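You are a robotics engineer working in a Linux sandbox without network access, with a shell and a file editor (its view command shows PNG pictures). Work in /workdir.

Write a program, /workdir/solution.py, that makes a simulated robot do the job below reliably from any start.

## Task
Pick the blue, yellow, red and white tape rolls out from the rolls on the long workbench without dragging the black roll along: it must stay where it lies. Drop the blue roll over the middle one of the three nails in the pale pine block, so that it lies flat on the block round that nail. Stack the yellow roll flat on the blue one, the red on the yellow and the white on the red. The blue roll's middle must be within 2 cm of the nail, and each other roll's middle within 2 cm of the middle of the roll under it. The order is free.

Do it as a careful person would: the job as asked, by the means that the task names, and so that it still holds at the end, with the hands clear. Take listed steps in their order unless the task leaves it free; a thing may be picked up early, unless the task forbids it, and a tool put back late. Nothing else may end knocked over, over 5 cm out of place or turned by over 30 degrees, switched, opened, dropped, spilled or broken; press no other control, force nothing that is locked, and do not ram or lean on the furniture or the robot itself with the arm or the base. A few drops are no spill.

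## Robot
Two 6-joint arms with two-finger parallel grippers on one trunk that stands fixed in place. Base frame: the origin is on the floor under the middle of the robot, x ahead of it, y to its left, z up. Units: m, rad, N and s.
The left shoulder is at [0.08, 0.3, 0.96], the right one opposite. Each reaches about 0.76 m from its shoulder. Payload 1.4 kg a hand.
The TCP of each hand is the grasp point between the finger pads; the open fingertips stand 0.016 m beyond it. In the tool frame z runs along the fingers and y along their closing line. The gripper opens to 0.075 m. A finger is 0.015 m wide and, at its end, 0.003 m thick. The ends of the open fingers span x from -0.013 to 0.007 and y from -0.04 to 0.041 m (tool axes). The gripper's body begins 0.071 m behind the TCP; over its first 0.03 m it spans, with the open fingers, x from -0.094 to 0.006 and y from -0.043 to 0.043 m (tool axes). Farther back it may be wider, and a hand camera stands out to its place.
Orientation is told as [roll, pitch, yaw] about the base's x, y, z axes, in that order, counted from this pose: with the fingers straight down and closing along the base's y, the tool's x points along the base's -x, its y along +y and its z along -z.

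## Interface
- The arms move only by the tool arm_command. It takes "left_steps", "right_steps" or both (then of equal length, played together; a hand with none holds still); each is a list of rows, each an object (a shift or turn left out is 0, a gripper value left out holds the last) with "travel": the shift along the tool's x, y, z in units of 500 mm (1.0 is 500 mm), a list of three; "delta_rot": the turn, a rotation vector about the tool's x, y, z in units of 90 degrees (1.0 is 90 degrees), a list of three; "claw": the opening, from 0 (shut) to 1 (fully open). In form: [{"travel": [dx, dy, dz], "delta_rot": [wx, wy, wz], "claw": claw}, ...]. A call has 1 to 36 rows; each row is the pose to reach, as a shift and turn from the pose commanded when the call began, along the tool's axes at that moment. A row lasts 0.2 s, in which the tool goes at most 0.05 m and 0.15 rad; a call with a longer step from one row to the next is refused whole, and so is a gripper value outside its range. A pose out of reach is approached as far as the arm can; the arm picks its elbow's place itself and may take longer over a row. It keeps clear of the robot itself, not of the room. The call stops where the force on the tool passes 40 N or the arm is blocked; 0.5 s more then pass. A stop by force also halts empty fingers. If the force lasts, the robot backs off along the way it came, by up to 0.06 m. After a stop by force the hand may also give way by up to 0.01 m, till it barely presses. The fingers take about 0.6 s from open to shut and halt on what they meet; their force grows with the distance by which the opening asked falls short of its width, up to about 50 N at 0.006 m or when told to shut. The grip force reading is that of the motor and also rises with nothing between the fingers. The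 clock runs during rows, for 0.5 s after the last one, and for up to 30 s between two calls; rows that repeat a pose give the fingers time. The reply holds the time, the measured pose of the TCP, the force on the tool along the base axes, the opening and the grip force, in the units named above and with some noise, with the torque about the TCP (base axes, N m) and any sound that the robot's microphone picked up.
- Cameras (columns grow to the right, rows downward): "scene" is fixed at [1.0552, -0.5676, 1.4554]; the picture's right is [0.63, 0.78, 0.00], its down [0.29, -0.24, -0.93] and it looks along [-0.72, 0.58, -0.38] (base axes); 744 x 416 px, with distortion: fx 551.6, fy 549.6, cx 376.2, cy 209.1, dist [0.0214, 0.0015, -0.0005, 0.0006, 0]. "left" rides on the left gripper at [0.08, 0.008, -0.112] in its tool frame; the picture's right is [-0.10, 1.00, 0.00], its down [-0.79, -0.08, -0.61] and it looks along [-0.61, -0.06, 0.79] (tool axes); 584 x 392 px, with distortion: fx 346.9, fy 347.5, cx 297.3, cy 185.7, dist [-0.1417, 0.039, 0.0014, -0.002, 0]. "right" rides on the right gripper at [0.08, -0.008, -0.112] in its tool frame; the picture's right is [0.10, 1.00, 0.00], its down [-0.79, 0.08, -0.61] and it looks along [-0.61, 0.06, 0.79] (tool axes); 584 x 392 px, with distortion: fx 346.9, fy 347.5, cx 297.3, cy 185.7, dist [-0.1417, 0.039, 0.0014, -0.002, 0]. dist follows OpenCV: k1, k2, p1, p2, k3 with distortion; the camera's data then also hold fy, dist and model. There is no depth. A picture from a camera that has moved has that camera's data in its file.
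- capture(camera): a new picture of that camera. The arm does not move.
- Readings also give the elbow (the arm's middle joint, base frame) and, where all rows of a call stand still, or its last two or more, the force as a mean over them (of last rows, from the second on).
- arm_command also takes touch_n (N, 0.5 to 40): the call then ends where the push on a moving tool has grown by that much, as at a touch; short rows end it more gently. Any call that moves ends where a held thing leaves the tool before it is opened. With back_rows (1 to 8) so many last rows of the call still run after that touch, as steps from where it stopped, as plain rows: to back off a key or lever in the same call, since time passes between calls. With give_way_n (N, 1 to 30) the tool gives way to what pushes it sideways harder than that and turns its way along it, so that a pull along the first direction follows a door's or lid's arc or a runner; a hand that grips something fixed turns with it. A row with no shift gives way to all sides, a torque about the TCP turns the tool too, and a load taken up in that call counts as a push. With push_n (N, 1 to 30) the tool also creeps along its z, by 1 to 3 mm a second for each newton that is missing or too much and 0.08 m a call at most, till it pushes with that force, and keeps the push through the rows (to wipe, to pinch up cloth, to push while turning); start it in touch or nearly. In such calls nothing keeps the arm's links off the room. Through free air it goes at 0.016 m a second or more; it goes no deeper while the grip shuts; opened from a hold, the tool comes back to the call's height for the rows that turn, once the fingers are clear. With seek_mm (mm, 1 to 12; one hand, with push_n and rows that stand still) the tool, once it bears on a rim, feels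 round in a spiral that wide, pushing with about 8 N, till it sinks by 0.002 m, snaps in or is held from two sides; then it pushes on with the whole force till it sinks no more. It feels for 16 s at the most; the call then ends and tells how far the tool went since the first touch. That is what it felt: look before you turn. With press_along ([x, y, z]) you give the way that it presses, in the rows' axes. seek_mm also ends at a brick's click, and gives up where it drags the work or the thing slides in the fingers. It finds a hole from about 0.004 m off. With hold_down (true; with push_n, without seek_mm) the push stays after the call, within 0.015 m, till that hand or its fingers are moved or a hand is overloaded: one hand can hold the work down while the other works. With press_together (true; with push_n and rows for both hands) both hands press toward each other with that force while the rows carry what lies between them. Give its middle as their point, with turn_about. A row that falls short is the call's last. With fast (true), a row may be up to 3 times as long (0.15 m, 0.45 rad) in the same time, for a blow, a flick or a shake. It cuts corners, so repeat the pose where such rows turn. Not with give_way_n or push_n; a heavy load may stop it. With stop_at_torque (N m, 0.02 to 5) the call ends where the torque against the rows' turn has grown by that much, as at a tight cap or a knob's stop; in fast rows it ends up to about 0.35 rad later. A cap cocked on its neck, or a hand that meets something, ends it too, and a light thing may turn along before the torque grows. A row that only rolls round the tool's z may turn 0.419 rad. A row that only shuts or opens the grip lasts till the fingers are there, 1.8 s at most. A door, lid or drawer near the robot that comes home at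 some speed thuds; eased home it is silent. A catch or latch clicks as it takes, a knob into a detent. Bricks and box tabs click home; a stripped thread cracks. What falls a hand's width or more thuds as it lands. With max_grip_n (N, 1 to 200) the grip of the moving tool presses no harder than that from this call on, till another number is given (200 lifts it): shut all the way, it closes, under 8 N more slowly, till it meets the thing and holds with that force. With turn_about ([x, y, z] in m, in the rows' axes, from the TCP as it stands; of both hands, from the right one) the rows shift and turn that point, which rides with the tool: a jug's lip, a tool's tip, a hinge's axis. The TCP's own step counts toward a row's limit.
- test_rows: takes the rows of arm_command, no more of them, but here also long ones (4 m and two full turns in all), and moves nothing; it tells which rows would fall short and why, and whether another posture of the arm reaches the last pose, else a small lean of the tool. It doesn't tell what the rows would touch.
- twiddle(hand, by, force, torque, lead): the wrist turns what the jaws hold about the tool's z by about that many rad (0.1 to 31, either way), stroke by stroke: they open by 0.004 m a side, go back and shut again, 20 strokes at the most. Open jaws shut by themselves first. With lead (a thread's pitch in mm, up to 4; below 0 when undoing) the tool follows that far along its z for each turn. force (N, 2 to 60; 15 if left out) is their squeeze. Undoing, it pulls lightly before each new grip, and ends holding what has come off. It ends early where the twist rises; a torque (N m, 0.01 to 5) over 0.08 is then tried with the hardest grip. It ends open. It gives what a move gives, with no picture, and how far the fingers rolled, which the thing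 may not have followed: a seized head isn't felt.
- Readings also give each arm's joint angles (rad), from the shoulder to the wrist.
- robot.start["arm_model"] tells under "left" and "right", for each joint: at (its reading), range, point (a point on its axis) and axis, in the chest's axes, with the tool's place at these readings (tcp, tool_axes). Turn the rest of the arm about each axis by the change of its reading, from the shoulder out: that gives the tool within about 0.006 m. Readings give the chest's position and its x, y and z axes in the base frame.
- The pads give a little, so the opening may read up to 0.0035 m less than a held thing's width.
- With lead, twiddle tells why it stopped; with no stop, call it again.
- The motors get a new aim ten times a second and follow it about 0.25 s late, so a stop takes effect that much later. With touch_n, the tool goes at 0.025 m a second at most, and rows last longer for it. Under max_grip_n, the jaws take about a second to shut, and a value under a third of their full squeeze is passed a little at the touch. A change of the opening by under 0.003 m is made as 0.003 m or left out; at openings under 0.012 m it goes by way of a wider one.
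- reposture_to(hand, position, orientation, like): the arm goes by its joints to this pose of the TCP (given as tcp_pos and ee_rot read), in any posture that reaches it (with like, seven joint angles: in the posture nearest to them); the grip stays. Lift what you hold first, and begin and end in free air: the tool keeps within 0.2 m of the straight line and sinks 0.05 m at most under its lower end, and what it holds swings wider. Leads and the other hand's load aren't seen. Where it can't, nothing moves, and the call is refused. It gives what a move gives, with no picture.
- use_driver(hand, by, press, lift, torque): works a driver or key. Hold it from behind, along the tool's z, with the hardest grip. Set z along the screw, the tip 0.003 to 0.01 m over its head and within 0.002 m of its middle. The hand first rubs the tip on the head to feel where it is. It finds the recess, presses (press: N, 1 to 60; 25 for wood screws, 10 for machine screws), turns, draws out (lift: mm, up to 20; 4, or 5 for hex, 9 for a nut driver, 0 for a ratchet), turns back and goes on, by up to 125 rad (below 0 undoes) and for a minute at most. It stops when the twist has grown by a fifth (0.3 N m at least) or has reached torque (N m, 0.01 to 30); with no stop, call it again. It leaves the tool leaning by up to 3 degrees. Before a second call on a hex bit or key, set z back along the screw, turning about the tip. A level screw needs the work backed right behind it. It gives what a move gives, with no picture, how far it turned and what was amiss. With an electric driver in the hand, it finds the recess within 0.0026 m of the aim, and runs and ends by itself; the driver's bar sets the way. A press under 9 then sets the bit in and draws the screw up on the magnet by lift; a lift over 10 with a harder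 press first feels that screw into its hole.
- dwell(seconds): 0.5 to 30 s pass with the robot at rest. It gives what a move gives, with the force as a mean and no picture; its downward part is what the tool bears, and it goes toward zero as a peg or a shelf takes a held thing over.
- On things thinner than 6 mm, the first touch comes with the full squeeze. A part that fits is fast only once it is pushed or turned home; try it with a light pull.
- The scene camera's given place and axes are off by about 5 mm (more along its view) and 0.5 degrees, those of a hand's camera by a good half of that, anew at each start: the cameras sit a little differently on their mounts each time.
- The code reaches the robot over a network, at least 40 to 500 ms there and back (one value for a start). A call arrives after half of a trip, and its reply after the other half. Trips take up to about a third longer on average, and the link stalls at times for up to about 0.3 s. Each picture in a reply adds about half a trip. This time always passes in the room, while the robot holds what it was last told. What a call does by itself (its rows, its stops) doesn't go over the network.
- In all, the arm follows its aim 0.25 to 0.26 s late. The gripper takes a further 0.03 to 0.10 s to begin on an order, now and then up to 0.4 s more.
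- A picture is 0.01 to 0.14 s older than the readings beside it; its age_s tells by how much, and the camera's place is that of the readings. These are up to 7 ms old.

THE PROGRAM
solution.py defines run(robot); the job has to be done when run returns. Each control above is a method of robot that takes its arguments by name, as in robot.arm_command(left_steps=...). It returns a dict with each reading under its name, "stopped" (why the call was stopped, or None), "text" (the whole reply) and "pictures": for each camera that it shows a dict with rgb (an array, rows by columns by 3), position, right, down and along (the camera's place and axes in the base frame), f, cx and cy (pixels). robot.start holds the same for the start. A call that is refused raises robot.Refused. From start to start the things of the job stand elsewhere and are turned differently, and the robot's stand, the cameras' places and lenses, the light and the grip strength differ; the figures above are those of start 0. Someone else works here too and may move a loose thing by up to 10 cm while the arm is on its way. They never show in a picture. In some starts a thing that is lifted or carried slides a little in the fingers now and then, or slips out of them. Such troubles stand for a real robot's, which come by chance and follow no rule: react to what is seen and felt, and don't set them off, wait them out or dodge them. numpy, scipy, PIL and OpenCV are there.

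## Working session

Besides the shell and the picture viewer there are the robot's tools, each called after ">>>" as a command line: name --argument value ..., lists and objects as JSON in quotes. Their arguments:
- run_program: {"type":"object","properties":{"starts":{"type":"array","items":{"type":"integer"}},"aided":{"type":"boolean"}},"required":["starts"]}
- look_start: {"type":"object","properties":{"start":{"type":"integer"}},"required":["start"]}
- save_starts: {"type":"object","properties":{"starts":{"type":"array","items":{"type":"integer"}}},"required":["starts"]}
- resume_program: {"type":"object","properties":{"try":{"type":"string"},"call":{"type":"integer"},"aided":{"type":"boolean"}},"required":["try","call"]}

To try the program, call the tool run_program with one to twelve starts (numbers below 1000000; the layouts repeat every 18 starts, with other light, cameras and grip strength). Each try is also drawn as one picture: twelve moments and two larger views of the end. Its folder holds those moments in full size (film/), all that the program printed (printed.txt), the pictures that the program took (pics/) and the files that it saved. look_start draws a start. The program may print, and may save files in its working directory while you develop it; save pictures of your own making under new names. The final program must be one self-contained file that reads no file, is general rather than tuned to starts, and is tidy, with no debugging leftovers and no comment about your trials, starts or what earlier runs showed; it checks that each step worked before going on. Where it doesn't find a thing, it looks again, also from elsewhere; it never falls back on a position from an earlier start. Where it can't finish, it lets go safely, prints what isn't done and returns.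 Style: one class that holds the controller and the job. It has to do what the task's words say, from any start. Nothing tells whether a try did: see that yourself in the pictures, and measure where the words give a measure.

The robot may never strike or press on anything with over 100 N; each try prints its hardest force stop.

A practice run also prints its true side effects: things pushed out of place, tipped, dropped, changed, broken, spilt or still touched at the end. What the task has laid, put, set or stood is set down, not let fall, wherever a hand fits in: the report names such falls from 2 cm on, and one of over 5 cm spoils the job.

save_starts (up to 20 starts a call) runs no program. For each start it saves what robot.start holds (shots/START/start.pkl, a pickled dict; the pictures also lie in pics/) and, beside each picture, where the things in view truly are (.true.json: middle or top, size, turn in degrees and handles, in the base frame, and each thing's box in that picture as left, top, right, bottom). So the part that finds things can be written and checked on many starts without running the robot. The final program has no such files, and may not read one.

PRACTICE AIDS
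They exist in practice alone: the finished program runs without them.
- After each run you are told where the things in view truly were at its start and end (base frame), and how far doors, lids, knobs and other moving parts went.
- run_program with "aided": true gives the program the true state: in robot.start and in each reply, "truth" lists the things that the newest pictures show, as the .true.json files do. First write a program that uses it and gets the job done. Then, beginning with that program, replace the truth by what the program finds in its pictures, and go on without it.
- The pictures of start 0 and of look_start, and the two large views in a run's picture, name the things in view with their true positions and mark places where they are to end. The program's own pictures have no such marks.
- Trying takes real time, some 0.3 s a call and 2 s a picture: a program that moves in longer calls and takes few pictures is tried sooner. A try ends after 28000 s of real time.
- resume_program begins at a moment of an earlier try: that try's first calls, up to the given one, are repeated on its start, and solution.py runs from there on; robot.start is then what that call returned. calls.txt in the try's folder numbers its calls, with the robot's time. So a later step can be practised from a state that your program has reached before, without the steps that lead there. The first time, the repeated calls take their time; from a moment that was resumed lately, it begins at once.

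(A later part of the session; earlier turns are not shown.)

View /workdir/pics/crops0.png

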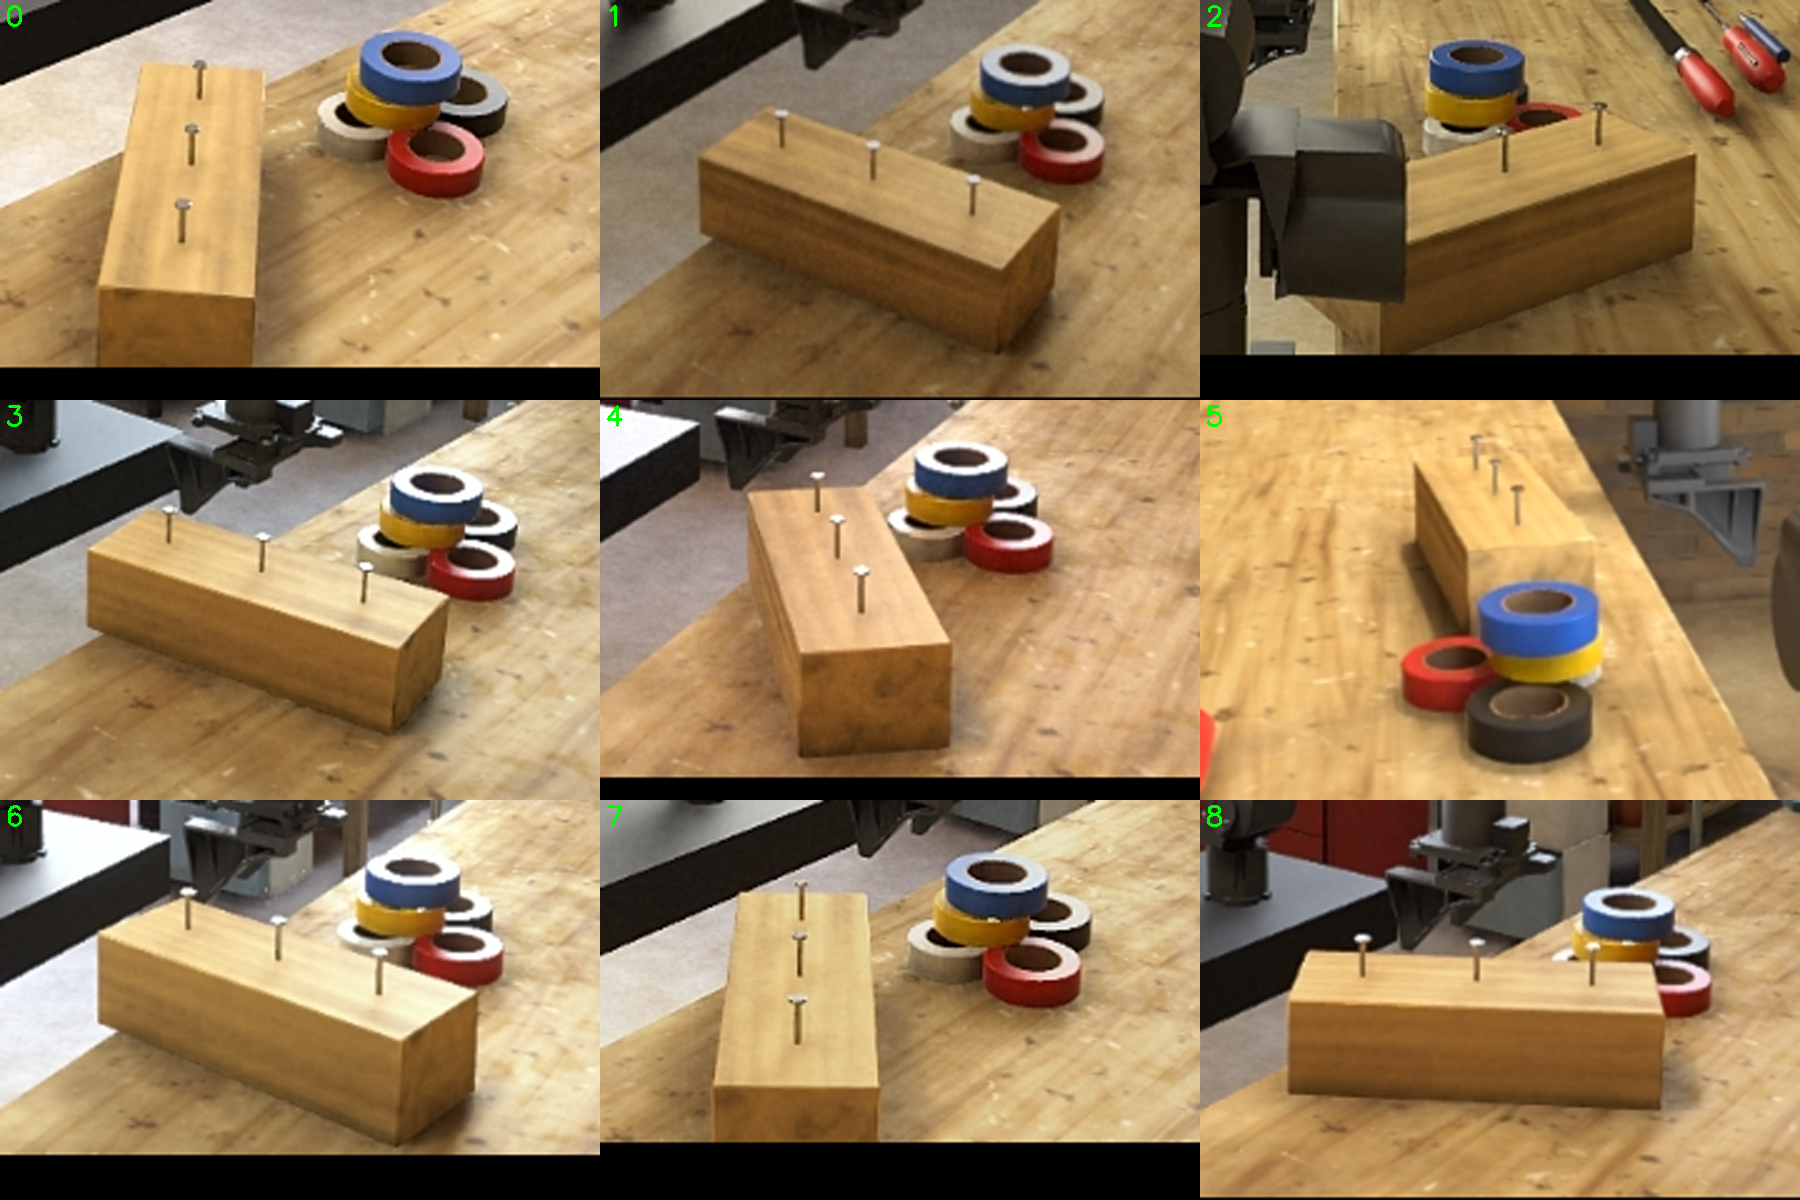

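View /workdir/pics/crops1.png

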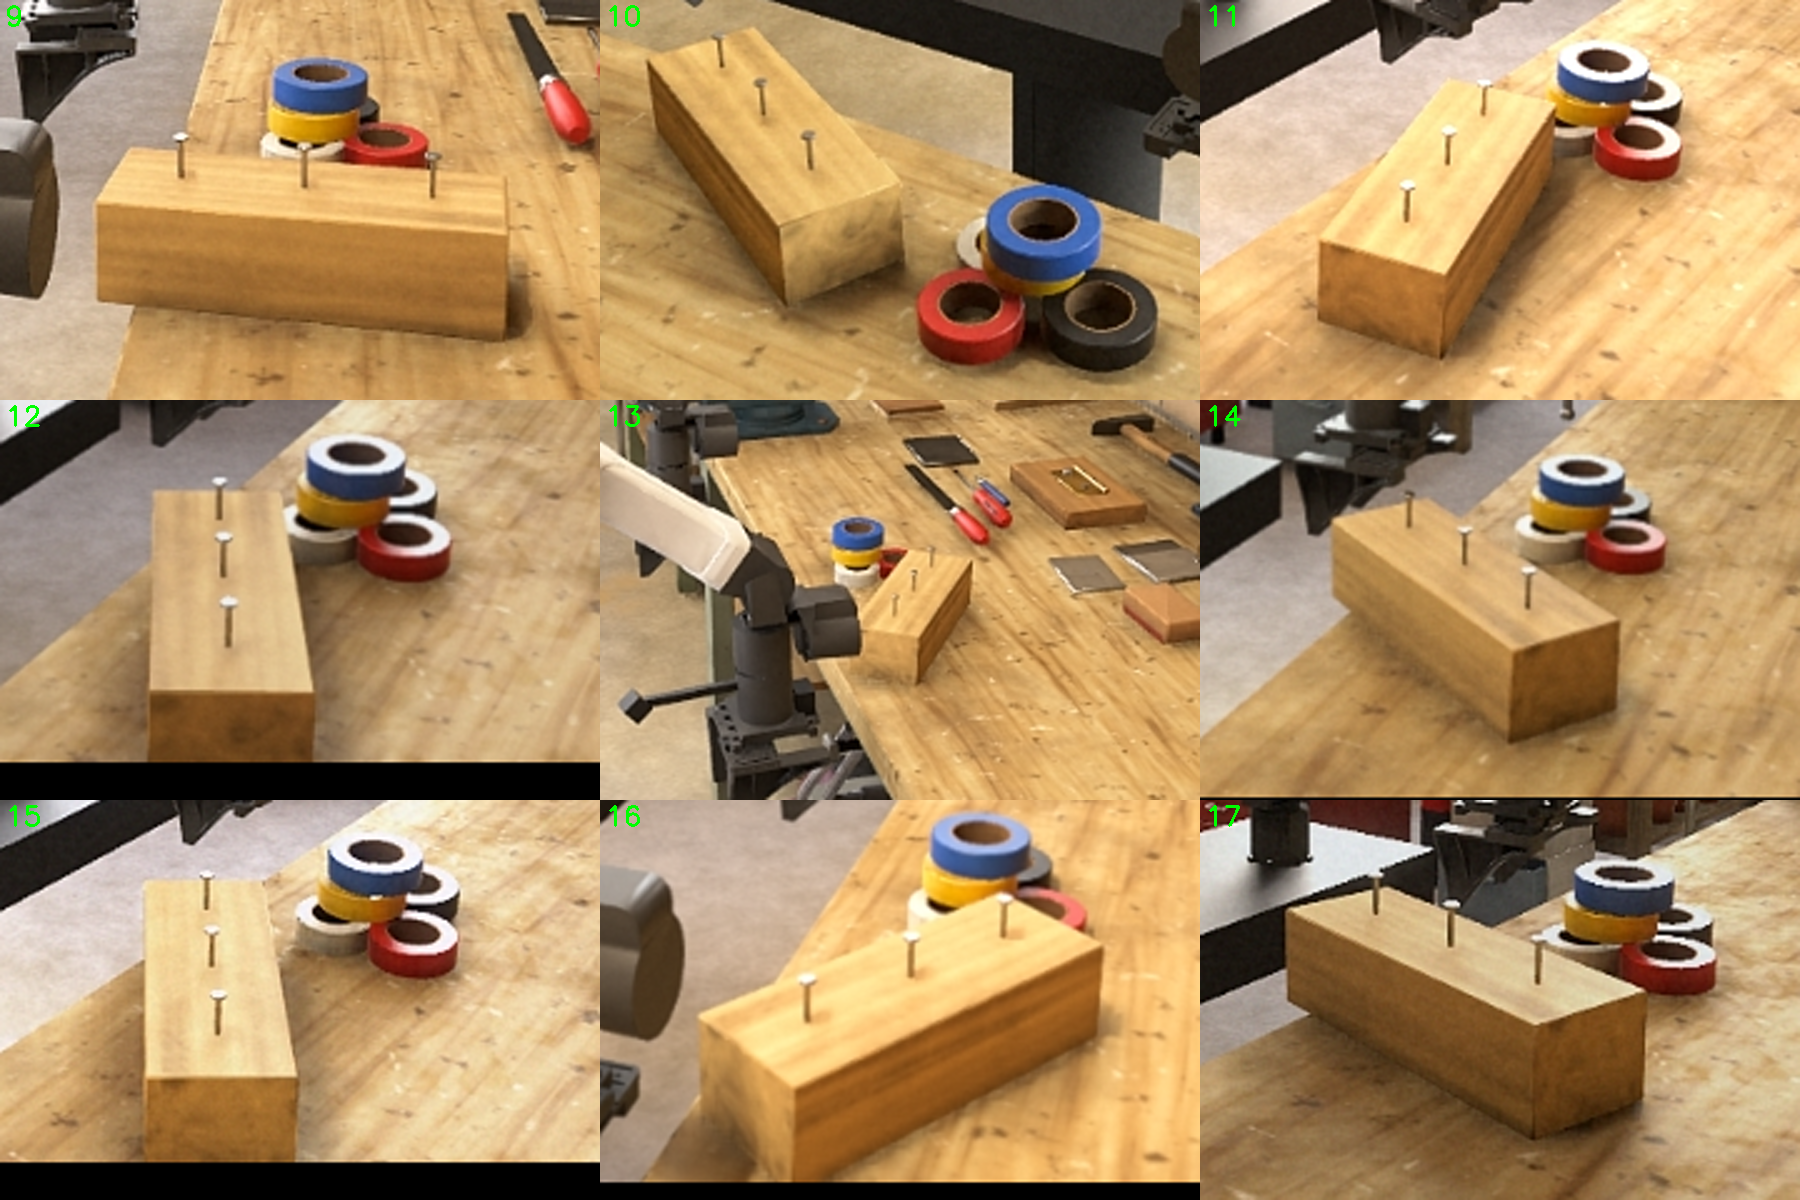

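```bash
cd /workdir && cat > kin.py <<'E'
import numpy as np
from scipy.spatial.transform import Rotation as Rot
R0=np.diag([-1.,1,-1])
def rotv(v): return Rot.from_rotvec(v).as_matrix()
def tool_rot(yaw,tilt,roll=0.):
    return rotv([0,0,yaw])@rotv([0,-tilt,0])@R0@rotv([0,0,roll])
def read_rot(rpy): return Rot.from_euler('xyz',rpy).as_matrix()@R0
def skew(a): return np.array([[0,-a[2],a[1]],[a[2],0,-a[0]],[-a[1],a[0],0]])
class Arm:
    def __init__(s,m,chest):
        k=[0,1,3,4,5,6]
        s.at=np.array(m['at'])[k]; s.rng=np.array(m['range'])[k]
        s.pt=np.array(m['point'])[k]+chest; s.ax=np.array(m['axis'])[k]; s.ax/=np.linalg.norm(s.ax,axis=1)[:,None]
        s.tcp=np.array(m['tcp'])+chest; u,_,v=np.linalg.svd(np.array(m['tool_axes']).T); s.R=u@v
        s.K=[skew(a) for a in s.ax]; s.K2=[K@K for K in s.K]
    def fk(s,q,full=False):
        R=np.eye(3);t=np.zeros(3);P=[];A=[];Rs=[];ts=[]
        for i in range(6):
            P.append(R@s.pt[i]+t);A.append(R@s.ax[i])
            d=q[i]-s.at[i]; Ri=np.eye(3)+np.sin(d)*s.K[i]+(1-np.cos(d))*s.K2[i]
            t=t+R@(s.pt[i]-Ri@s.pt[i]);R=R@Ri;Rs.append(R);ts.append(t)
        if full: return R@s.tcp+t,R@s.R,np.array(P),np.array(A),Rs,ts
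        return R@s.tcp+t,R@s.R
    def ik(s,p,Rt,q=None,it=60):
        q=s.at.copy() if q is None else np.array(q,float)
        for _ in range(it):
            t,R,P,A,_,_=s.fk(q,True)
            e=np.r_[p-t,0.2*Rot.from_matrix(Rt@R.T).as_rotvec()]
            if np.linalg.norm(e)<1e-4: break
            J=np.vstack([np.cross(A,t-P).T,0.2*A.T])
            dq=np.linalg.solve(J.T@J+1e-4*np.eye(6),J.T@e)
            dq*=min(1,0.4/np.abs(dq).max())
            q=np.clip(q+dq,s.rng[:,0],s.rng[:,1])
        return q,np.linalg.norm(e)
E
cat > reach.py <<'E'
import pickle
from kin import *
st=pickle.load(open('shots/0/start.pkl','rb'))
A=Arm(st['arm_model']['left'],np.array([0,0,.96]))
print(A.fk(A.at)[1],read_rot(st['left_ee_rot']))
for z in (0.945,0.98,1.01,1.07,1.11):
  print('z',z)
  for th in (-30,0,20,30,40,45,50,55,60,70,80):
    out=[]
    for dy in (0,15,30,45,60,90,110):
        best=0;q=None
        for r in np.arange(0.35,0.8,0.01):
            q2,e=A.ik(np.array([0.06+r,0.3,z]),tool_rot(np.radians(dy),np.radians(th)),q)
            if e<1e-3 and q2[2]>0.25: best=r;q=q2
            elif best: break
        out.append(best)
    print('  th',th,np.round(out,2))
E
python3 reach.py
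```

```text
[[-0.99992388  0.00962115 -0.00772424]
 [ 0.00957969  0.9999396   0.00538723]
 [ 0.00777561  0.00531282 -0.99995566]] [[-0.999935    0.00903476 -0.00695457]
 [ 0.00899966  0.99994669  0.00506277]
 [ 0.00699994  0.00499986 -0.999963  ]]
z 0.945
  th -30 [0.   0.   0.   0.   0.   0.45 0.53]
  th 0 [0.42 0.42 0.42 0.43 0.44 0.46 0.47]
  th 20 [0.52 0.52 0.51 0.51 0.5  0.45 0.41]
  th 30 [0.57 0.56 0.55 0.54 0.52 0.44 0.  ]
  th 40 [0.61 0.61 0.59 0.57 0.54 0.43 0.  ]
  th 45 [0.64 0.63 0.62 0.59 0.55 0.41 0.  ]
  th 50 [0.66 0.65 0.63 0.61 0.56 0.39 0.  ]
  th 55 [0.68 0.67 0.65 0.62 0.58 0.   0.  ]
  th 60 [0.7  0.69 0.67 0.64 0.59 0.   0.  ]
  th 70 [0.73 0.72 0.7  0.67 0.62 0.   0.  ]
  th 80 [0.76 0.75 0.73 0.7  0.65 0.   0.  ]
z 0.98
  th -30 [0.   0.   0.   0.   0.   0.41 0.51]
  th 0 [0.38 0.38 0.39 0.39 0.4  0.42 0.44]
  th 20 [0.5  0.5  0.5  0.49 0.47 0.41 0.  ]
  th 30 [0.55 0.55 0.54 0.52 0.5  0.4  0.  ]
  th 40 [0.6  0.59 0.58 0.56 0.52 0.36 0.  ]
  th 45 [0.62 0.62 0.6  0.57 0.54 0.   0.  ]
  th 50 [0.64 0.64 0.62 0.59 0.55 0.   0.  ]
  th 55 [0.67 0.66 0.64 0.61 0.56 0.   0.  ]
  th 60 [0.69 0.68 0.66 0.63 0.57 0.   0.  ]
  th 70 [0.72 0.72 0.69 0.66 0.6  0.   0.  ]
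  th 80 [0.75 0.74 0.72 0.69 0.64 0.   0.  ]
z 1.01
  th -30 [0.   0.   0.   0.   0.   0.   0.48]
  th 0 [0.   0.   0.   0.   0.35 0.37 0.39]
  th 20 [0.48 0.48 0.47 0.46 0.44 0.35 0.  ]
  th 30 [0.53 0.53 0.52 0.5  0.48 0.   0.  ]
  th 40 [0.58 0.58 0.56 0.54 0.51 0.   0.  ]
  th 45 [0.61 0.6  0.58 0.56 0.52 0.   0.  ]
  th 50 [0.63 0.62 0.61 0.58 0.53 0.   0.  ]
  th 55 [0.65 0.65 0.63 0.59 0.55 0.   0.  ]
  th 60 [0.67 0.67 0.65 0.61 0.56 0.   0.  ]
  th 70 [0.71 0.71 0.68 0.65 0.59 0.   0.  ]
  th 80 [0.74 0.74 0.71 0.68 0.63 0.   0.  ]
z 1.07
  th -30 [0.   0.   0.   0.   0.   0.   0.36]
  th 0 [0 0 0 0 0 0 0]
  th 20 [0.42 0.42 0.4  0.37 0.   0.   0.  ]
  th 30 [0.49 0.48 0.47 0.44 0.39 0.   0.  ]
  th 40 [0.54 0.53 0.52 0.49 0.44 0.   0.  ]
  th 45 [0.57 0.56 0.54 0.51 0.47 0.   0.  ]
  th 50 [0.59 0.59 0.57 0.53 0.49 0.   0.  ]
  th 55 [0.62 0.61 0.59 0.56 0.5  0.   0.  ]
  th 60 [0.64 0.64 0.61 0.58 0.52 0.   0.  ]
  th 70 [0.69 0.68 0.66 0.62 0.56 0.   0.  ]
  th 80 [0.72 0.71 0.69 0.66 0.6  0.   0.  ]
z 1.11
  th -30 [0 0 0 0 0 0 0]
  th 0 [0 0 0 0 0 0 0]
  th 20 [0 0 0 0 0 0 0]
  th 30 [0.44 0.44 0.42 0.37 0.   0.   0.  ]
  th 40 [0.5  0.5  0.48 0.45 0.   0.   0.  ]
  th 45 [0.53 0.53 0.51 0.48 0.38 0.   0.  ]
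  th 50 [0.56 0.55 0.53 0.5  0.43 0.   0.  ]
  th 55 [0.59 0.58 0.56 0.52 0.46 0.   0.  ]
  th 60 [0.62 0.61 0.59 0.55 0.48 0.   0.  ]
  th 70 [0.66 0.66 0.63 0.59 0.53 0.   0.  ]
  th 80 [0.7  0.7  0.67 0.64 0.58 0.   0.  ]
```

```bash
cd /workdir && python3 -c "
import cv2,pickle,numpy as np
ims=[]
for s,(x0,y0,w,h) in [(13,(270,200,160,130)),(0,(130,250,160,130)),(0,(420,160,160,130)),(8,(300,200,160,130)),(17,(370,180,160,130)),(5,(330,200,160,130))]:
    im=pickle.load(open(f'shots/{s}/start.pkl','rb'))['pictures']['scene']['rgb'][...,::-1]
    c=(255*(im[y0:y0+h,x0:x0+w]/255.)**0.6).astype(np.uint8)
    ims.append(cv2.resize(c,None,fx=3.5,fy=3.5,interpolation=cv2.INTER_CUBIC))
cv2.imwrite('pics/hands.png',np.vstack([np.hstack(ims[:3]),np.hstack(ims[3:])]))
"
```

```text
(no output)
```

View /workdir/pics/hands.png

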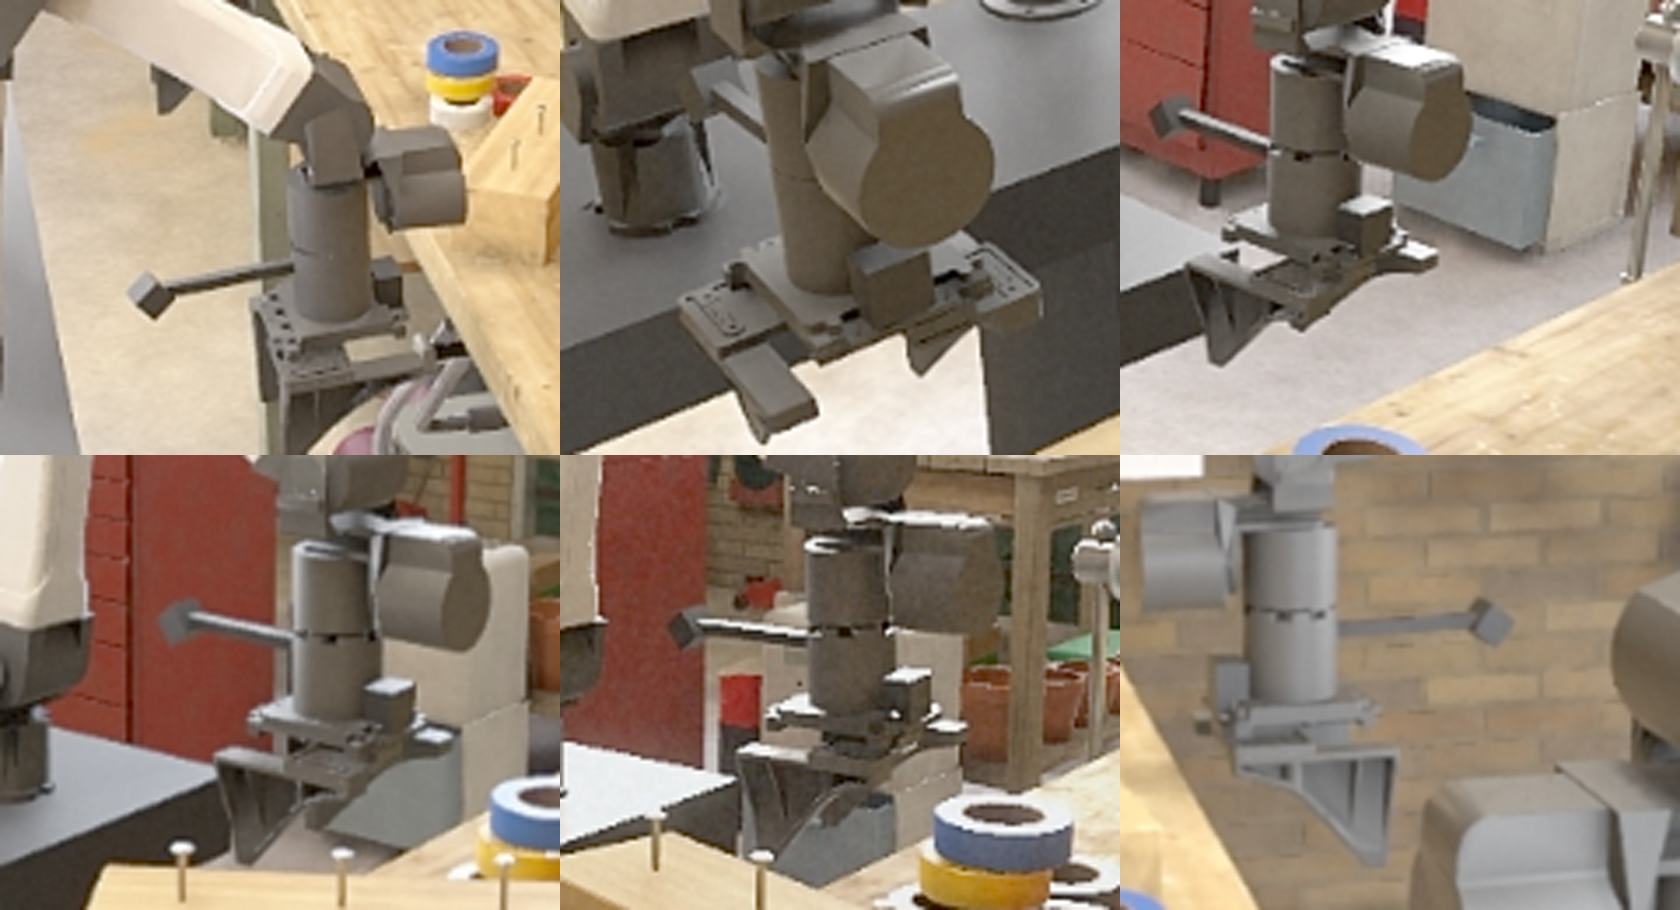

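```bash
cd /workdir && cat > ctl.py <<'E'
import pickle
class Ctl:
    def __init__(s,robot):
        s.r=robot; s.last=robot.start; s.log=[]
        s.cmd={h:(np.array(s.last[h+'_tcp_pos']),read_rot(s.last[h+'_ee_rot'])) for h in('left','right')}
        s.arm={h:Arm(robot.start['arm_model'][h],np.array(robot.start['chest position'])) for h in('left','right')}
        s.rec('start',robot.start)
    def rec(s,tag,r):
        s.log.append(dict(tag=tag,r={k:v for k,v in r.items()},cmd=dict(s.cmd)))
    def save(s): pickle.dump(s.log,open('log.pkl','wb'))
    def go(s,h,p,R,claw=None,step=0.04,hold=0,tag='',**kw):
        p0,Rc=s.cmd[h]; d=Rc.T@(np.array(p)-p0); w=Rot.from_matrix(Rc.T@R).as_rotvec()
        n=int(max(1,np.ceil(np.linalg.norm(d)/step),np.ceil(np.linalg.norm(w)/0.12)))
        rows=[dict(travel=list(d*min(k,n)/n/0.5),delta_rot=list(w*min(k,n)/n/(np.pi/2))) for k in range(1,n+1+hold)]
        if claw is not None:
            for r in rows: r['claw']=claw
        r=s.r.arm_command(**{h+'_steps':rows},**kw); s.cmd[h]=(np.array(p),R); s.last=r
        pm=np.array(r[h+'_tcp_pos']); Rm=read_rot(r[h+'_ee_rot'])
        print(tag,h,'t',r['time'],'cmd',np.round(p,3),'err mm',np.round((pm-p)*1e3,1),'deg',np.round(np.degrees(Rot.from_matrix(Rm@R.T).as_rotvec()),1),'F',r[h+'_wrist_force'],'op',r[h+'_opening'],r[h+'_gripper_force'],r['stopped'],list(r.get('pictures',{})))
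        s.rec(tag,r); return r
    def cap(s,c,tag=''):
        r=s.r.capture(camera=c); s.rec(tag+'cap',r); return r
def polar(h,r,az,z):
    return np.array([0.06+r*np.cos(az),(0.3 if h=='left' else -0.3)+r*np.sin(az),z])
def azim(h,p): return np.arctan2(p[1]-(0.3 if h=='left' else -0.3),p[0]-0.06)
def rad(h,p): return np.hypot(p[1]-(0.3 if h=='left' else -0.3),p[0]-0.06)
D=np.radians
E
cat > ex1.py <<'E'
def run(robot):
    c=Ctl(robot)
    T=robot.start['truth']
    print(type(T), str(T)[:300])
    things=T['things'] if isinstance(T,dict) and 'things' in T else T
    blue=np.array([t for t in things if t['name']=='tape roll' and t['centre'][2]>0.97][0]['centre'])
    nail=np.array([t for t in things if t['name']=='pine block'][0]['centre'])
    for h in('left','right'):
        r=c.go(h,polar(h,0.26,0,0.99),tool_rot(0,D(10)),tag='up')
        print(r['text'])
        ab,an=azim(h,blue),azim(h,nail); am=(ab+an)/2
        c.go(h,polar(h,0.33,am,1.07),tool_rot(am,D(20)),tag='l0')
        x=c.cap(h); print(x['text'], list(x))
        c.go(h,polar(h,0.42,am,1.10),tool_rot(am,D(33)),tag='l1')
        c.go(h,polar(h,0.46,ab,1.08),tool_rot(ab,D(33)),tag='l2')
        c.go(h,polar(h,0.46,an,1.08),tool_rot(an,D(33)),tag='l3')
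        c.go(h,polar(h,0.52,an,1.10),tool_rot(an,D(48)),tag='l4')
        c.go(h,polar(h,0.52,ab,1.07),tool_rot(ab,D(48)),tag='l5')
        c.go(h,polar(h,min(0.6,rad(h,blue)-0.06),ab,1.04),tool_rot(ab,D(50)),tag='l6')
        if h=='left':
            c.go(h,polar(h,rad(h,blue)-0.07,ab,1.00),tool_rot(ab,D(45)),tag='l7')
            c.go(h,polar(h,rad(h,blue)-0.07,ab,1.02),tool_rot(ab,D(62)),tag='l8')
        c.go(h,polar(h,0.50,ab,1.10),tool_rot(ab,D(60)),tag='l9')
        c.go(h,polar(h,min(0.6,rad(h,nail)-0.05),an,1.07),tool_rot(an,D(62)),tag='l10')
        c.go(h,polar(h,0.33,0,1.10),tool_rot(0,D(30)),tag='park')
    c.save()
E
cat kin.py ctl.py ex1.py > solution.py
```

```text
(no output)
```

>>> run_program --starts '[0]' --aided true

```text
start 0: the program ran to its end; ended at 35 s after 26 calls; force stops 0; side effects: none; picture: runs/003_start0/film.png
truly, at the start (base frame, m): tape roll middle [0.56, 0.088, 0.977], turned -180.0 degrees; pine block middle [0.565, -0.11, 0.96], turned -45.0 degrees; tape roll middle [0.555, 0.08, 0.958], turned 180.0 degrees; tape roll middle [0.604, 0.065, 0.939], turned -180.0 degrees; tape roll middle [0.549, 0.055, 0.939], turned -180.0 degrees; tape roll middle [0.57, 0.13, 0.939], turned -180.0 degrees; first started nail middle [0.516, -0.06, 0.995], slid to 0.0 (shut 0.0, open 0.023); second started nail middle [0.565, -0.11, 0.995], slid to 0.0 (shut 0.0, open 0.023); third started nail middle [0.614, -0.16, 0.995], slid to 0.0 (shut 0.0, open 0.023); bench vice spindle handle middle [0.332, 0.695, 0.966], turned to -0.0 degrees (shut 0.0, open 4320.0); hex key middle [0.683, -0.315, 0.706], turned -89.0 degrees; hex key middle [0.683, -0.436, 0.706], turned -92.0 degrees; hex key drawer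 middle [0.699, -0.41, 0.72], slid to 0.0 (shut 0.0, open 0.296)
truly, at the end (base frame, m): tape roll middle [0.56, 0.088, 0.977], turned -180.0 degrees; pine block middle [0.565, -0.11, 0.96], turned -45.0 degrees; tape roll middle [0.555, 0.08, 0.958], turned 180.0 degrees; tape roll middle [0.604, 0.065, 0.939], turned -180.0 degrees; tape roll middle [0.549, 0.055, 0.939], turned -180.0 degrees; second started nail middle [0.565, -0.11, 0.995], slid to 0.0 (shut 0.0, open 0.023); third started nail middle [0.614, -0.16, 0.995], slid to 0.0 (shut 0.0, open 0.023); first started nail middle [0.516, -0.06, 0.995], slid to 0.0 (shut 0.0, open 0.023); tape roll middle [0.57, 0.13, 0.939], turned -180.0 degrees; flat file middle [0.737, 0.25, 0.943], turned -89.0 degrees; bench vice moving jaw middle [0.47, 0.695, 1.025], slid to -0.0 (shut 0.0, open 0.072); bench vice spindle handle middle [0.332, 0.695, 0.966], turned to -0.0 degrees (shut 0.0, open 4320.0); bench vice swivel body middle [0.566, 0.695, 1.017], turned to 0.0 degrees (shut -45.0, open 45.0); flat screwdriver middle [0.792, 0.255, 0.943], turned -91.0 degrees
truly, parts that move: first started nail slides from 0 (shut) to 23 (open) mm: 0 at the start, 0 to 0 on the way, 0 at the end; second started nail slides from 0 (shut) to 23 (open) mm: 0 at the start, 0 to 0 on the way, 0 at the end; third started nail slides from 0 (shut) to 23 (open) mm: 0 at the start, 0 to 0 on the way, 0 at the end; bench vice spindle handle turns from 0 (shut) to 4320 (open) degrees: -0 at the start, -0 to -0 on the way, -0 at the end; hex key drawer slides from 0 (shut) to 296 (open) mm: 0 at the start, 0 to 0 on the way, 0 at the end; bench vice moving jaw slides from 0 (shut) to 72 (open) mm: -0 at the start, -0 to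 -0 on the way, -0 at the end; bench vice swivel body turns from -45 (shut) to 45 (open) degrees: 0 at the start, 0 to 0 on the way, 0 at the end
.075 0.2 None []
l10 left t 16.7 cmd [ 0.526 -0.078  1.07 ] err mm [-1.1  0.6  4.7] deg [-0.2 -0.   0.3] F [-7.7, 7.2, -5.1] op 0.075 0.0 None []
park left t 19.6 cmd [0.39 0.3  1.1 ] err mm [ 1.1  0.  -3. ] deg [0.1 0.3 0.3] F [-1.0, -0.9, -3.5] op 0.075 0.0 None []
up right t 20.9 cmd [ 0.32 -0.3   0.99] err mm [ 0.1  0.  -4.9] deg [0.4 0.5 0.1] F [-3.3, 1.3, -3.0] op 0.075 0.0 None []
time: 20.9
left_tcp_pos: [0.3911, 0.3002, 1.0971]
left_ee_rot: [0.003, -0.519, 0.003]
left_wrist_force: [0.7, -0.5, -0.1]
left_ft_torque: [-0.01, -0.02, 0.06]
left_opening: 0.075
left_gripper_force: 0.0
left_joint angles: [0.002, 0.002, 0.0, 1.386, 1.237, 1.576, 0.003]
left_elbow: [0.0809, 0.3001, 1.2238]
right_tcp_pos: [0.3201, -0.3, 0.9851]
right_ee_rot: [0.007, -0.166, 0.0]
right_wrist_force: [-3.3, 1.3, -3.0]
right_ft_torque: [0.0, -0.06, -0.03]
right_opening: 0.075
right_gripper_force: 0.0
right_joint angles: [-0.003, -0.031, 0.0, 1.82, 1.187, 1.564, -0.005]
right_elbow: [0.0722, -0.3, 1.2239]
right joints allow a turn about the tool's z of: [2.094, -2.094]
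chest position: [0.0, -0.0, 0.9599]
chest axes: [[1.0, 0.0, 0.0], [0.0, 1.0, 0.0], [0.0, 0.0, 1.0]]
l0 right t 22.6 cmd [ 0.348 -0.139  1.07 ] err mm [-2.  -1.1 -3.8] deg [ 0.4 -0.2 -0.4] F [-5.0, -4.1, -4.7] op 0.075 0.1 None []
taken ['stopped', 'text', 'taken', 'truth', 'pictures']
l1 right t 24.1 cmd [ 0.427 -0.095  1.1  ] err mm [-5.5 -2.  -2.3] deg [-0.   0.3 -0.3] F [-7.0, -5.3, -7.8] op 0.075 0.0 None []
l2 right t 25.2 cmd [ 0.423 -0.018  1.08 ] err mm [-1.9 -3.7  0.2] deg [ 0.1  0.3 -0.2] F [-3.3, -2.1, -1.6] op 0.075 0.0 None []
l3 right t 26.6 cmd [ 0.491 -0.138  1.08 ] err mm [-1.8 -2.  -5.4] deg [-0.3  0.5 -0.1] F [-7.0, -1.4, -6.3] op 0.075 0.1 None []
l4 right t 27.9 cmd [ 0.547 -0.117  1.1  ] err mm [-0.2 -2.5 -0.1] deg [ 0.1  0.  -0.2] F [-2.5, -0.3, -2.7] op 0.075 0.1 None []
l5 right t 29.4 cmd [0.471 0.019 1.07 ] err mm [ 3.5  0.2 -2.8] deg [-0.3  0.4  0. ] F [4.7, 2.0, 3.4] op 0.075 0.1 None []
l6 right t 30.5 cmd [0.513 0.051 1.04 ] err mm [-1.1 -2.5  1.3] deg [-0.2  0.3 -0.1] F [-6.5, -4.9, -4.9] op 0.075 0.1 None []
l9 right t 31.9 cmd [0.455 0.007 1.1  ] err mm [ 1.7  0.1 -1.7] deg [ 0.2 -0.   0.1] F [5.3, 3.3, 3.8] op 0.075 0.1 None []
l10 right t 33.4 cmd [ 0.518 -0.128  1.07 ] err mm [ 0.8  2.2 -4.9] deg [-0.3  0.6  0.1] F [3.6, 2.4, 2.7] op 0.075 0.0 None []
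park right t 35.3 cmd [ 0.39 -0.3   1.1 ] err mm [-0.4  2.5 -1.2] deg [-0.  -0.1 -0.2] F [-5.7, -0.7, -5.0] op 0.075 0.1 None []
```

```bash
cd /workdir && ls runs/003_start0 runs/003_start0/pics && head -3 runs/003_start0/printed.txt && python3 - <<'E'
import re
s=open('ex1.py').read()
s=s.replace("    print(type(T), str(T)[:300])\n","").replace("        print(r['text'])\n","").replace("        x=c.cap(h); print(x['text'], list(x))\n","")
s=s.replace("    c=Ctl(robot)\n","    c=Ctl(robot)\n    go=c.go\n    def g(h,*a,**k):\n        r=go(h,*a,**k)\n        if k['tag'][0]=='l': c.cap(h,k['tag'])\n        if k['tag'] in('l7','l8','l10'): c.cap('scene',k['tag'])\n        return r\n    c.go=g\n")
open('ex1.py','w').write(s)
s=open('ctl.py').read()
s=s.replace("        print(tag,h,","        if s.verbose: print(tag,h,").replace("class Ctl:\n","class Ctl:\n    verbose=False\n")
open('ctl.py','w').write(s)
E
cat kin.py ctl.py ex1.py > solution.py
```

```text
runs/003_start0:
calls.txt
film
film.png
log.pkl
pics
printed.txt
solution.py

runs/003_start0/pics:
000_left.json
000_left.png
000_right.json
000_right.png
000_scene.json
000_scene.png
003_left.json
003_left.png
021_right.json
021_right.png
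<class 'list'> [{'name': 'tape roll', 'centre': [0.56, 0.088, 0.977], 'size': [0.062, 0.072, 0.019], 'yaw': -180.0, 'tilt': 0, 'foot_top_z': [0.968, 0.987]}, {'name': 'pine block', 'centre': [0.565, -0.11, 0.96], 'size': [0.22, 0.08, 0.06], 'yaw': -45.0, 'tilt': 0, 'foot_top_z': [0.93, 0.99]}, {'name': 'tape roll'
up left t 1.2 cmd [0.32 0.3  0.99] err mm [-0.7 -0.3 -5. ] deg [ 0.3  0.6 -0.2] F [-2.9, -0.8, -3.1] op 0.075 0.0 None []
time: 1.2
```

>>> run_program --starts '[0,4]' --aided true

```text
start 0: the program ran to its end; ended at 42 s after 48 calls; force stops 0; side effects: none; picture: runs/004_start0/film.png
truly, at the start (base frame, m): tape roll middle [0.56, 0.088, 0.977], turned -180.0 degrees; pine block middle [0.565, -0.11, 0.96], turned -45.0 degrees; tape roll middle [0.555, 0.08, 0.958], turned 180.0 degrees; tape roll middle [0.604, 0.065, 0.939], turned -180.0 degrees; tape roll middle [0.549, 0.055, 0.939], turned -180.0 degrees; tape roll middle [0.57, 0.13, 0.939], turned -180.0 degrees; first started nail middle [0.516, -0.06, 0.995], slid to 0.0 (shut 0.0, open 0.023); second started nail middle [0.565, -0.11, 0.995], slid to 0.0 (shut 0.0, open 0.023); third started nail middle [0.614, -0.16, 0.995], slid to 0.0 (shut 0.0, open 0.023); bench vice spindle handle middle [0.332, 0.695, 0.966], turned to -0.0 degrees (shut 0.0, open 4320.0); hex key middle [0.683, -0.315, 0.706], turned -89.0 degrees; hex key middle [0.683, -0.436, 0.706], turned -92.0 degrees; hex key drawer middle [0.699, -0.41, 0.72], slid to 0.0 (shut 0.0, open 0.296)
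truly, at the end (base frame, m): tape roll middle [0.56, 0.088, 0.977], turned -180.0 degrees; pine block middle [0.565, -0.11, 0.96], turned -45.0 degrees; tape roll middle [0.555, 0.08, 0.958], turned 180.0 degrees; tape roll middle [0.604, 0.065, 0.939], turned -180.0 degrees; tape roll middle [0.549, 0.055, 0.939], turned -180.0 degrees; second started nail middle [0.565, -0.11, 0.995], slid to 0.0 (shut 0.0, open 0.023); third started nail middle [0.614, -0.16, 0.995], slid to 0.0 (shut 0.0, open 0.023); first started nail middle [0.516, -0.06, 0.995], slid to 0.0 (shut 0.0, open 0.023); tape roll middle [0.57, 0.13, 0.939], turned -180.0 degrees; flat file middle [0.737, 0.25, 0.943], turned -89.0 degrees; bench vice moving jaw middle [0.47, 0.695, 1.025], slid to -0.0 (shut 0.0, open 0.072); bench vice spindle handle middle [0.332, 0.695, 0.966], turned to -0.0 degrees (shut 0.0, open 4320.0); bench vice swivel body middle [0.566, 0.695, 1.017], turned to 0.0 degrees (shut -45.0, open 45.0); flat screwdriver middle [0.792, 0.255, 0.943], turned -91.0 degrees
truly, parts that move: first started nail slides from 0 (shut) to 23 (open) mm: 0 at the start, 0 to 0 on the way, 0 at the end; second started nail slides from 0 (shut) to 23 (open) mm: 0 at the start, 0 to 0 on the way, 0 at the end; third started nail slides from 0 (shut) to 23 (open) mm: 0 at the start, 0 to 0 on the way, 0 at the end; bench vice spindle handle turns from 0 (shut) to 4320 (open) degrees: -0 at the start, -0 to -0 on the way, -0 at the end; hex key drawer slides from 0 (shut) to 296 (open) mm: 0 at the start, 0 to 0 on the way, 0 at the end; bench vice moving jaw slides from 0 (shut) to 72 (open) mm: -0 at the start, -0 to -0 on the way, -0 at the end; second slotted screw turns from 0 (shut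) to 720 (open) degrees: 0 at the start, 0 to 0 on the way, 0 at the end; bench vice swivel body turns from -45 (shut) to 45 (open) degrees: 0 at the start, 0 to 0 on the way, 0 at the end

start 4: the program ran to its end; ended at 54 s after 48 calls; force stops 0; side effects: none; picture: runs/004_start4/film.png
truly, at the start (base frame, m): tape roll middle [0.56, 0.138, 0.977], turned -180.0 degrees; pine block middle [0.558, -0.062, 0.96], turned 126.0 degrees; tape roll middle [0.555, 0.13, 0.958], turned 180.0 degrees; tape roll middle [0.604, 0.115, 0.939], turned -180.0 degrees; tape roll middle [0.549, 0.105, 0.939], turned -180.0 degrees; tape roll middle [0.57, 0.18, 0.939], turned -180.0 degrees; first started nail middle [0.599, -0.119, 0.995], slid to 0.0 (shut 0.0, open 0.023); second started nail middle [0.558, -0.062, 0.995], slid to 0.0 (shut 0.0, open 0.023); third started nail middle [0.517, -0.005, 0.995], slid to 0.0 (shut 0.0, open 0.023); hex key middle [0.683, -0.265, 0.706], turned -89.0 degrees; hex key middle [0.683, -0.386, 0.706], turned -92.0 degrees; hex key drawer middle [0.699, -0.36, 0.72], slid to 0.0 (shut 0.0, open 0.296); flat file middle [0.737, 0.3, 0.943], turned -89.0 degrees
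truly, at the end (base frame, m): tape roll middle [0.56, 0.138, 0.977], turned -180.0 degrees; pine block middle [0.558, -0.062, 0.96], turned 126.0 degrees; tape roll middle [0.555, 0.13, 0.958], turned 180.0 degrees; tape roll middle [0.604, 0.115, 0.939], turned -180.0 degrees; tape roll middle [0.549, 0.105, 0.939], turned -180.0 degrees; tape roll middle [0.57, 0.18, 0.939], turned -180.0 degrees; first started nail middle [0.599, -0.119, 0.995], slid to 0.0 (shut 0.0, open 0.023); second started nail middle [0.558, -0.062, 0.995], slid to 0.0 (shut 0.0, open 0.023); third started nail middle [0.517, -0.005, 0.995], slid to 0.0 (shut 0.0, open 0.023); flat file middle [0.737, 0.3, 0.943], turned -89.0 degrees; flat screwdriver middle [0.792, 0.305, 0.943], turned -91.0 degrees
truly, parts that move: first started nail slides from 0 (shut) to 23 (open) mm: 0 at the start, 0 to 0 on the way, 0 at the end; second started nail slides from 0 (shut) to 23 (open) mm: 0 at the start, 0 to 0 on the way, 0 at the end; third started nail slides from 0 (shut) to 23 (open) mm: 0 at the start, 0 to 0 on the way, 0 at the end; hex key drawer slides from 0 (shut) to 296 (open) mm: 0 at the start, 0 to 0 on the way, 0 at the end; bench vice spindle handle turns from 0 (shut) to 4320 (open) degrees: -0 at the start, -0 to -0 on the way, -0 at the end; second slotted screw turns from 0 (shut) to 720 (open) degrees: 0 at the start, 0 to 0 on the way, 0 at the end
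```

```bash
cd /workdir && cat > mont.py <<'E'
import pickle,cv2,numpy as np,sys
def pics(run):
    L=pickle.load(open(f'runs/{run}/log.pkl','rb')); out=[]
    for e in L[1:]:
        for c,p in e['r'].get('pictures',{}).items(): out.append((e['tag'],c,p,e))
    return out
def sheet(ims,n,fn,sc=1):
    h=max(i.shape[0] for i in ims);w=max(i.shape[1] for i in ims)
    ims=[cv2.copyMakeBorder(i,0,h-i.shape[0],0,w-i.shape[1],0) for i in ims]
    while len(ims)%n: ims.append(ims[0]*0)
    im=np.vstack([np.hstack(ims[i:i+n]) for i in range(0,len(ims),n)])
    cv2.imwrite(fn,cv2.resize(im,None,fx=sc,fy=sc,interpolation=cv2.INTER_AREA) if sc!=1 else im)
if __name__=='__main__':
    ims=[]
    for t,c,p,e in pics(sys.argv[1]):
        if c in sys.argv[2].split(','):
            im=p['rgb'][...,::-1].copy(); cv2.putText(im,t+c,(5,20),0,0.6,(0,255,0),2); ims.append(im)
    sheet(ims,3,'pics/m.png')
E
python3 mont.py 004_start0 left
```

```text
(no output)
```

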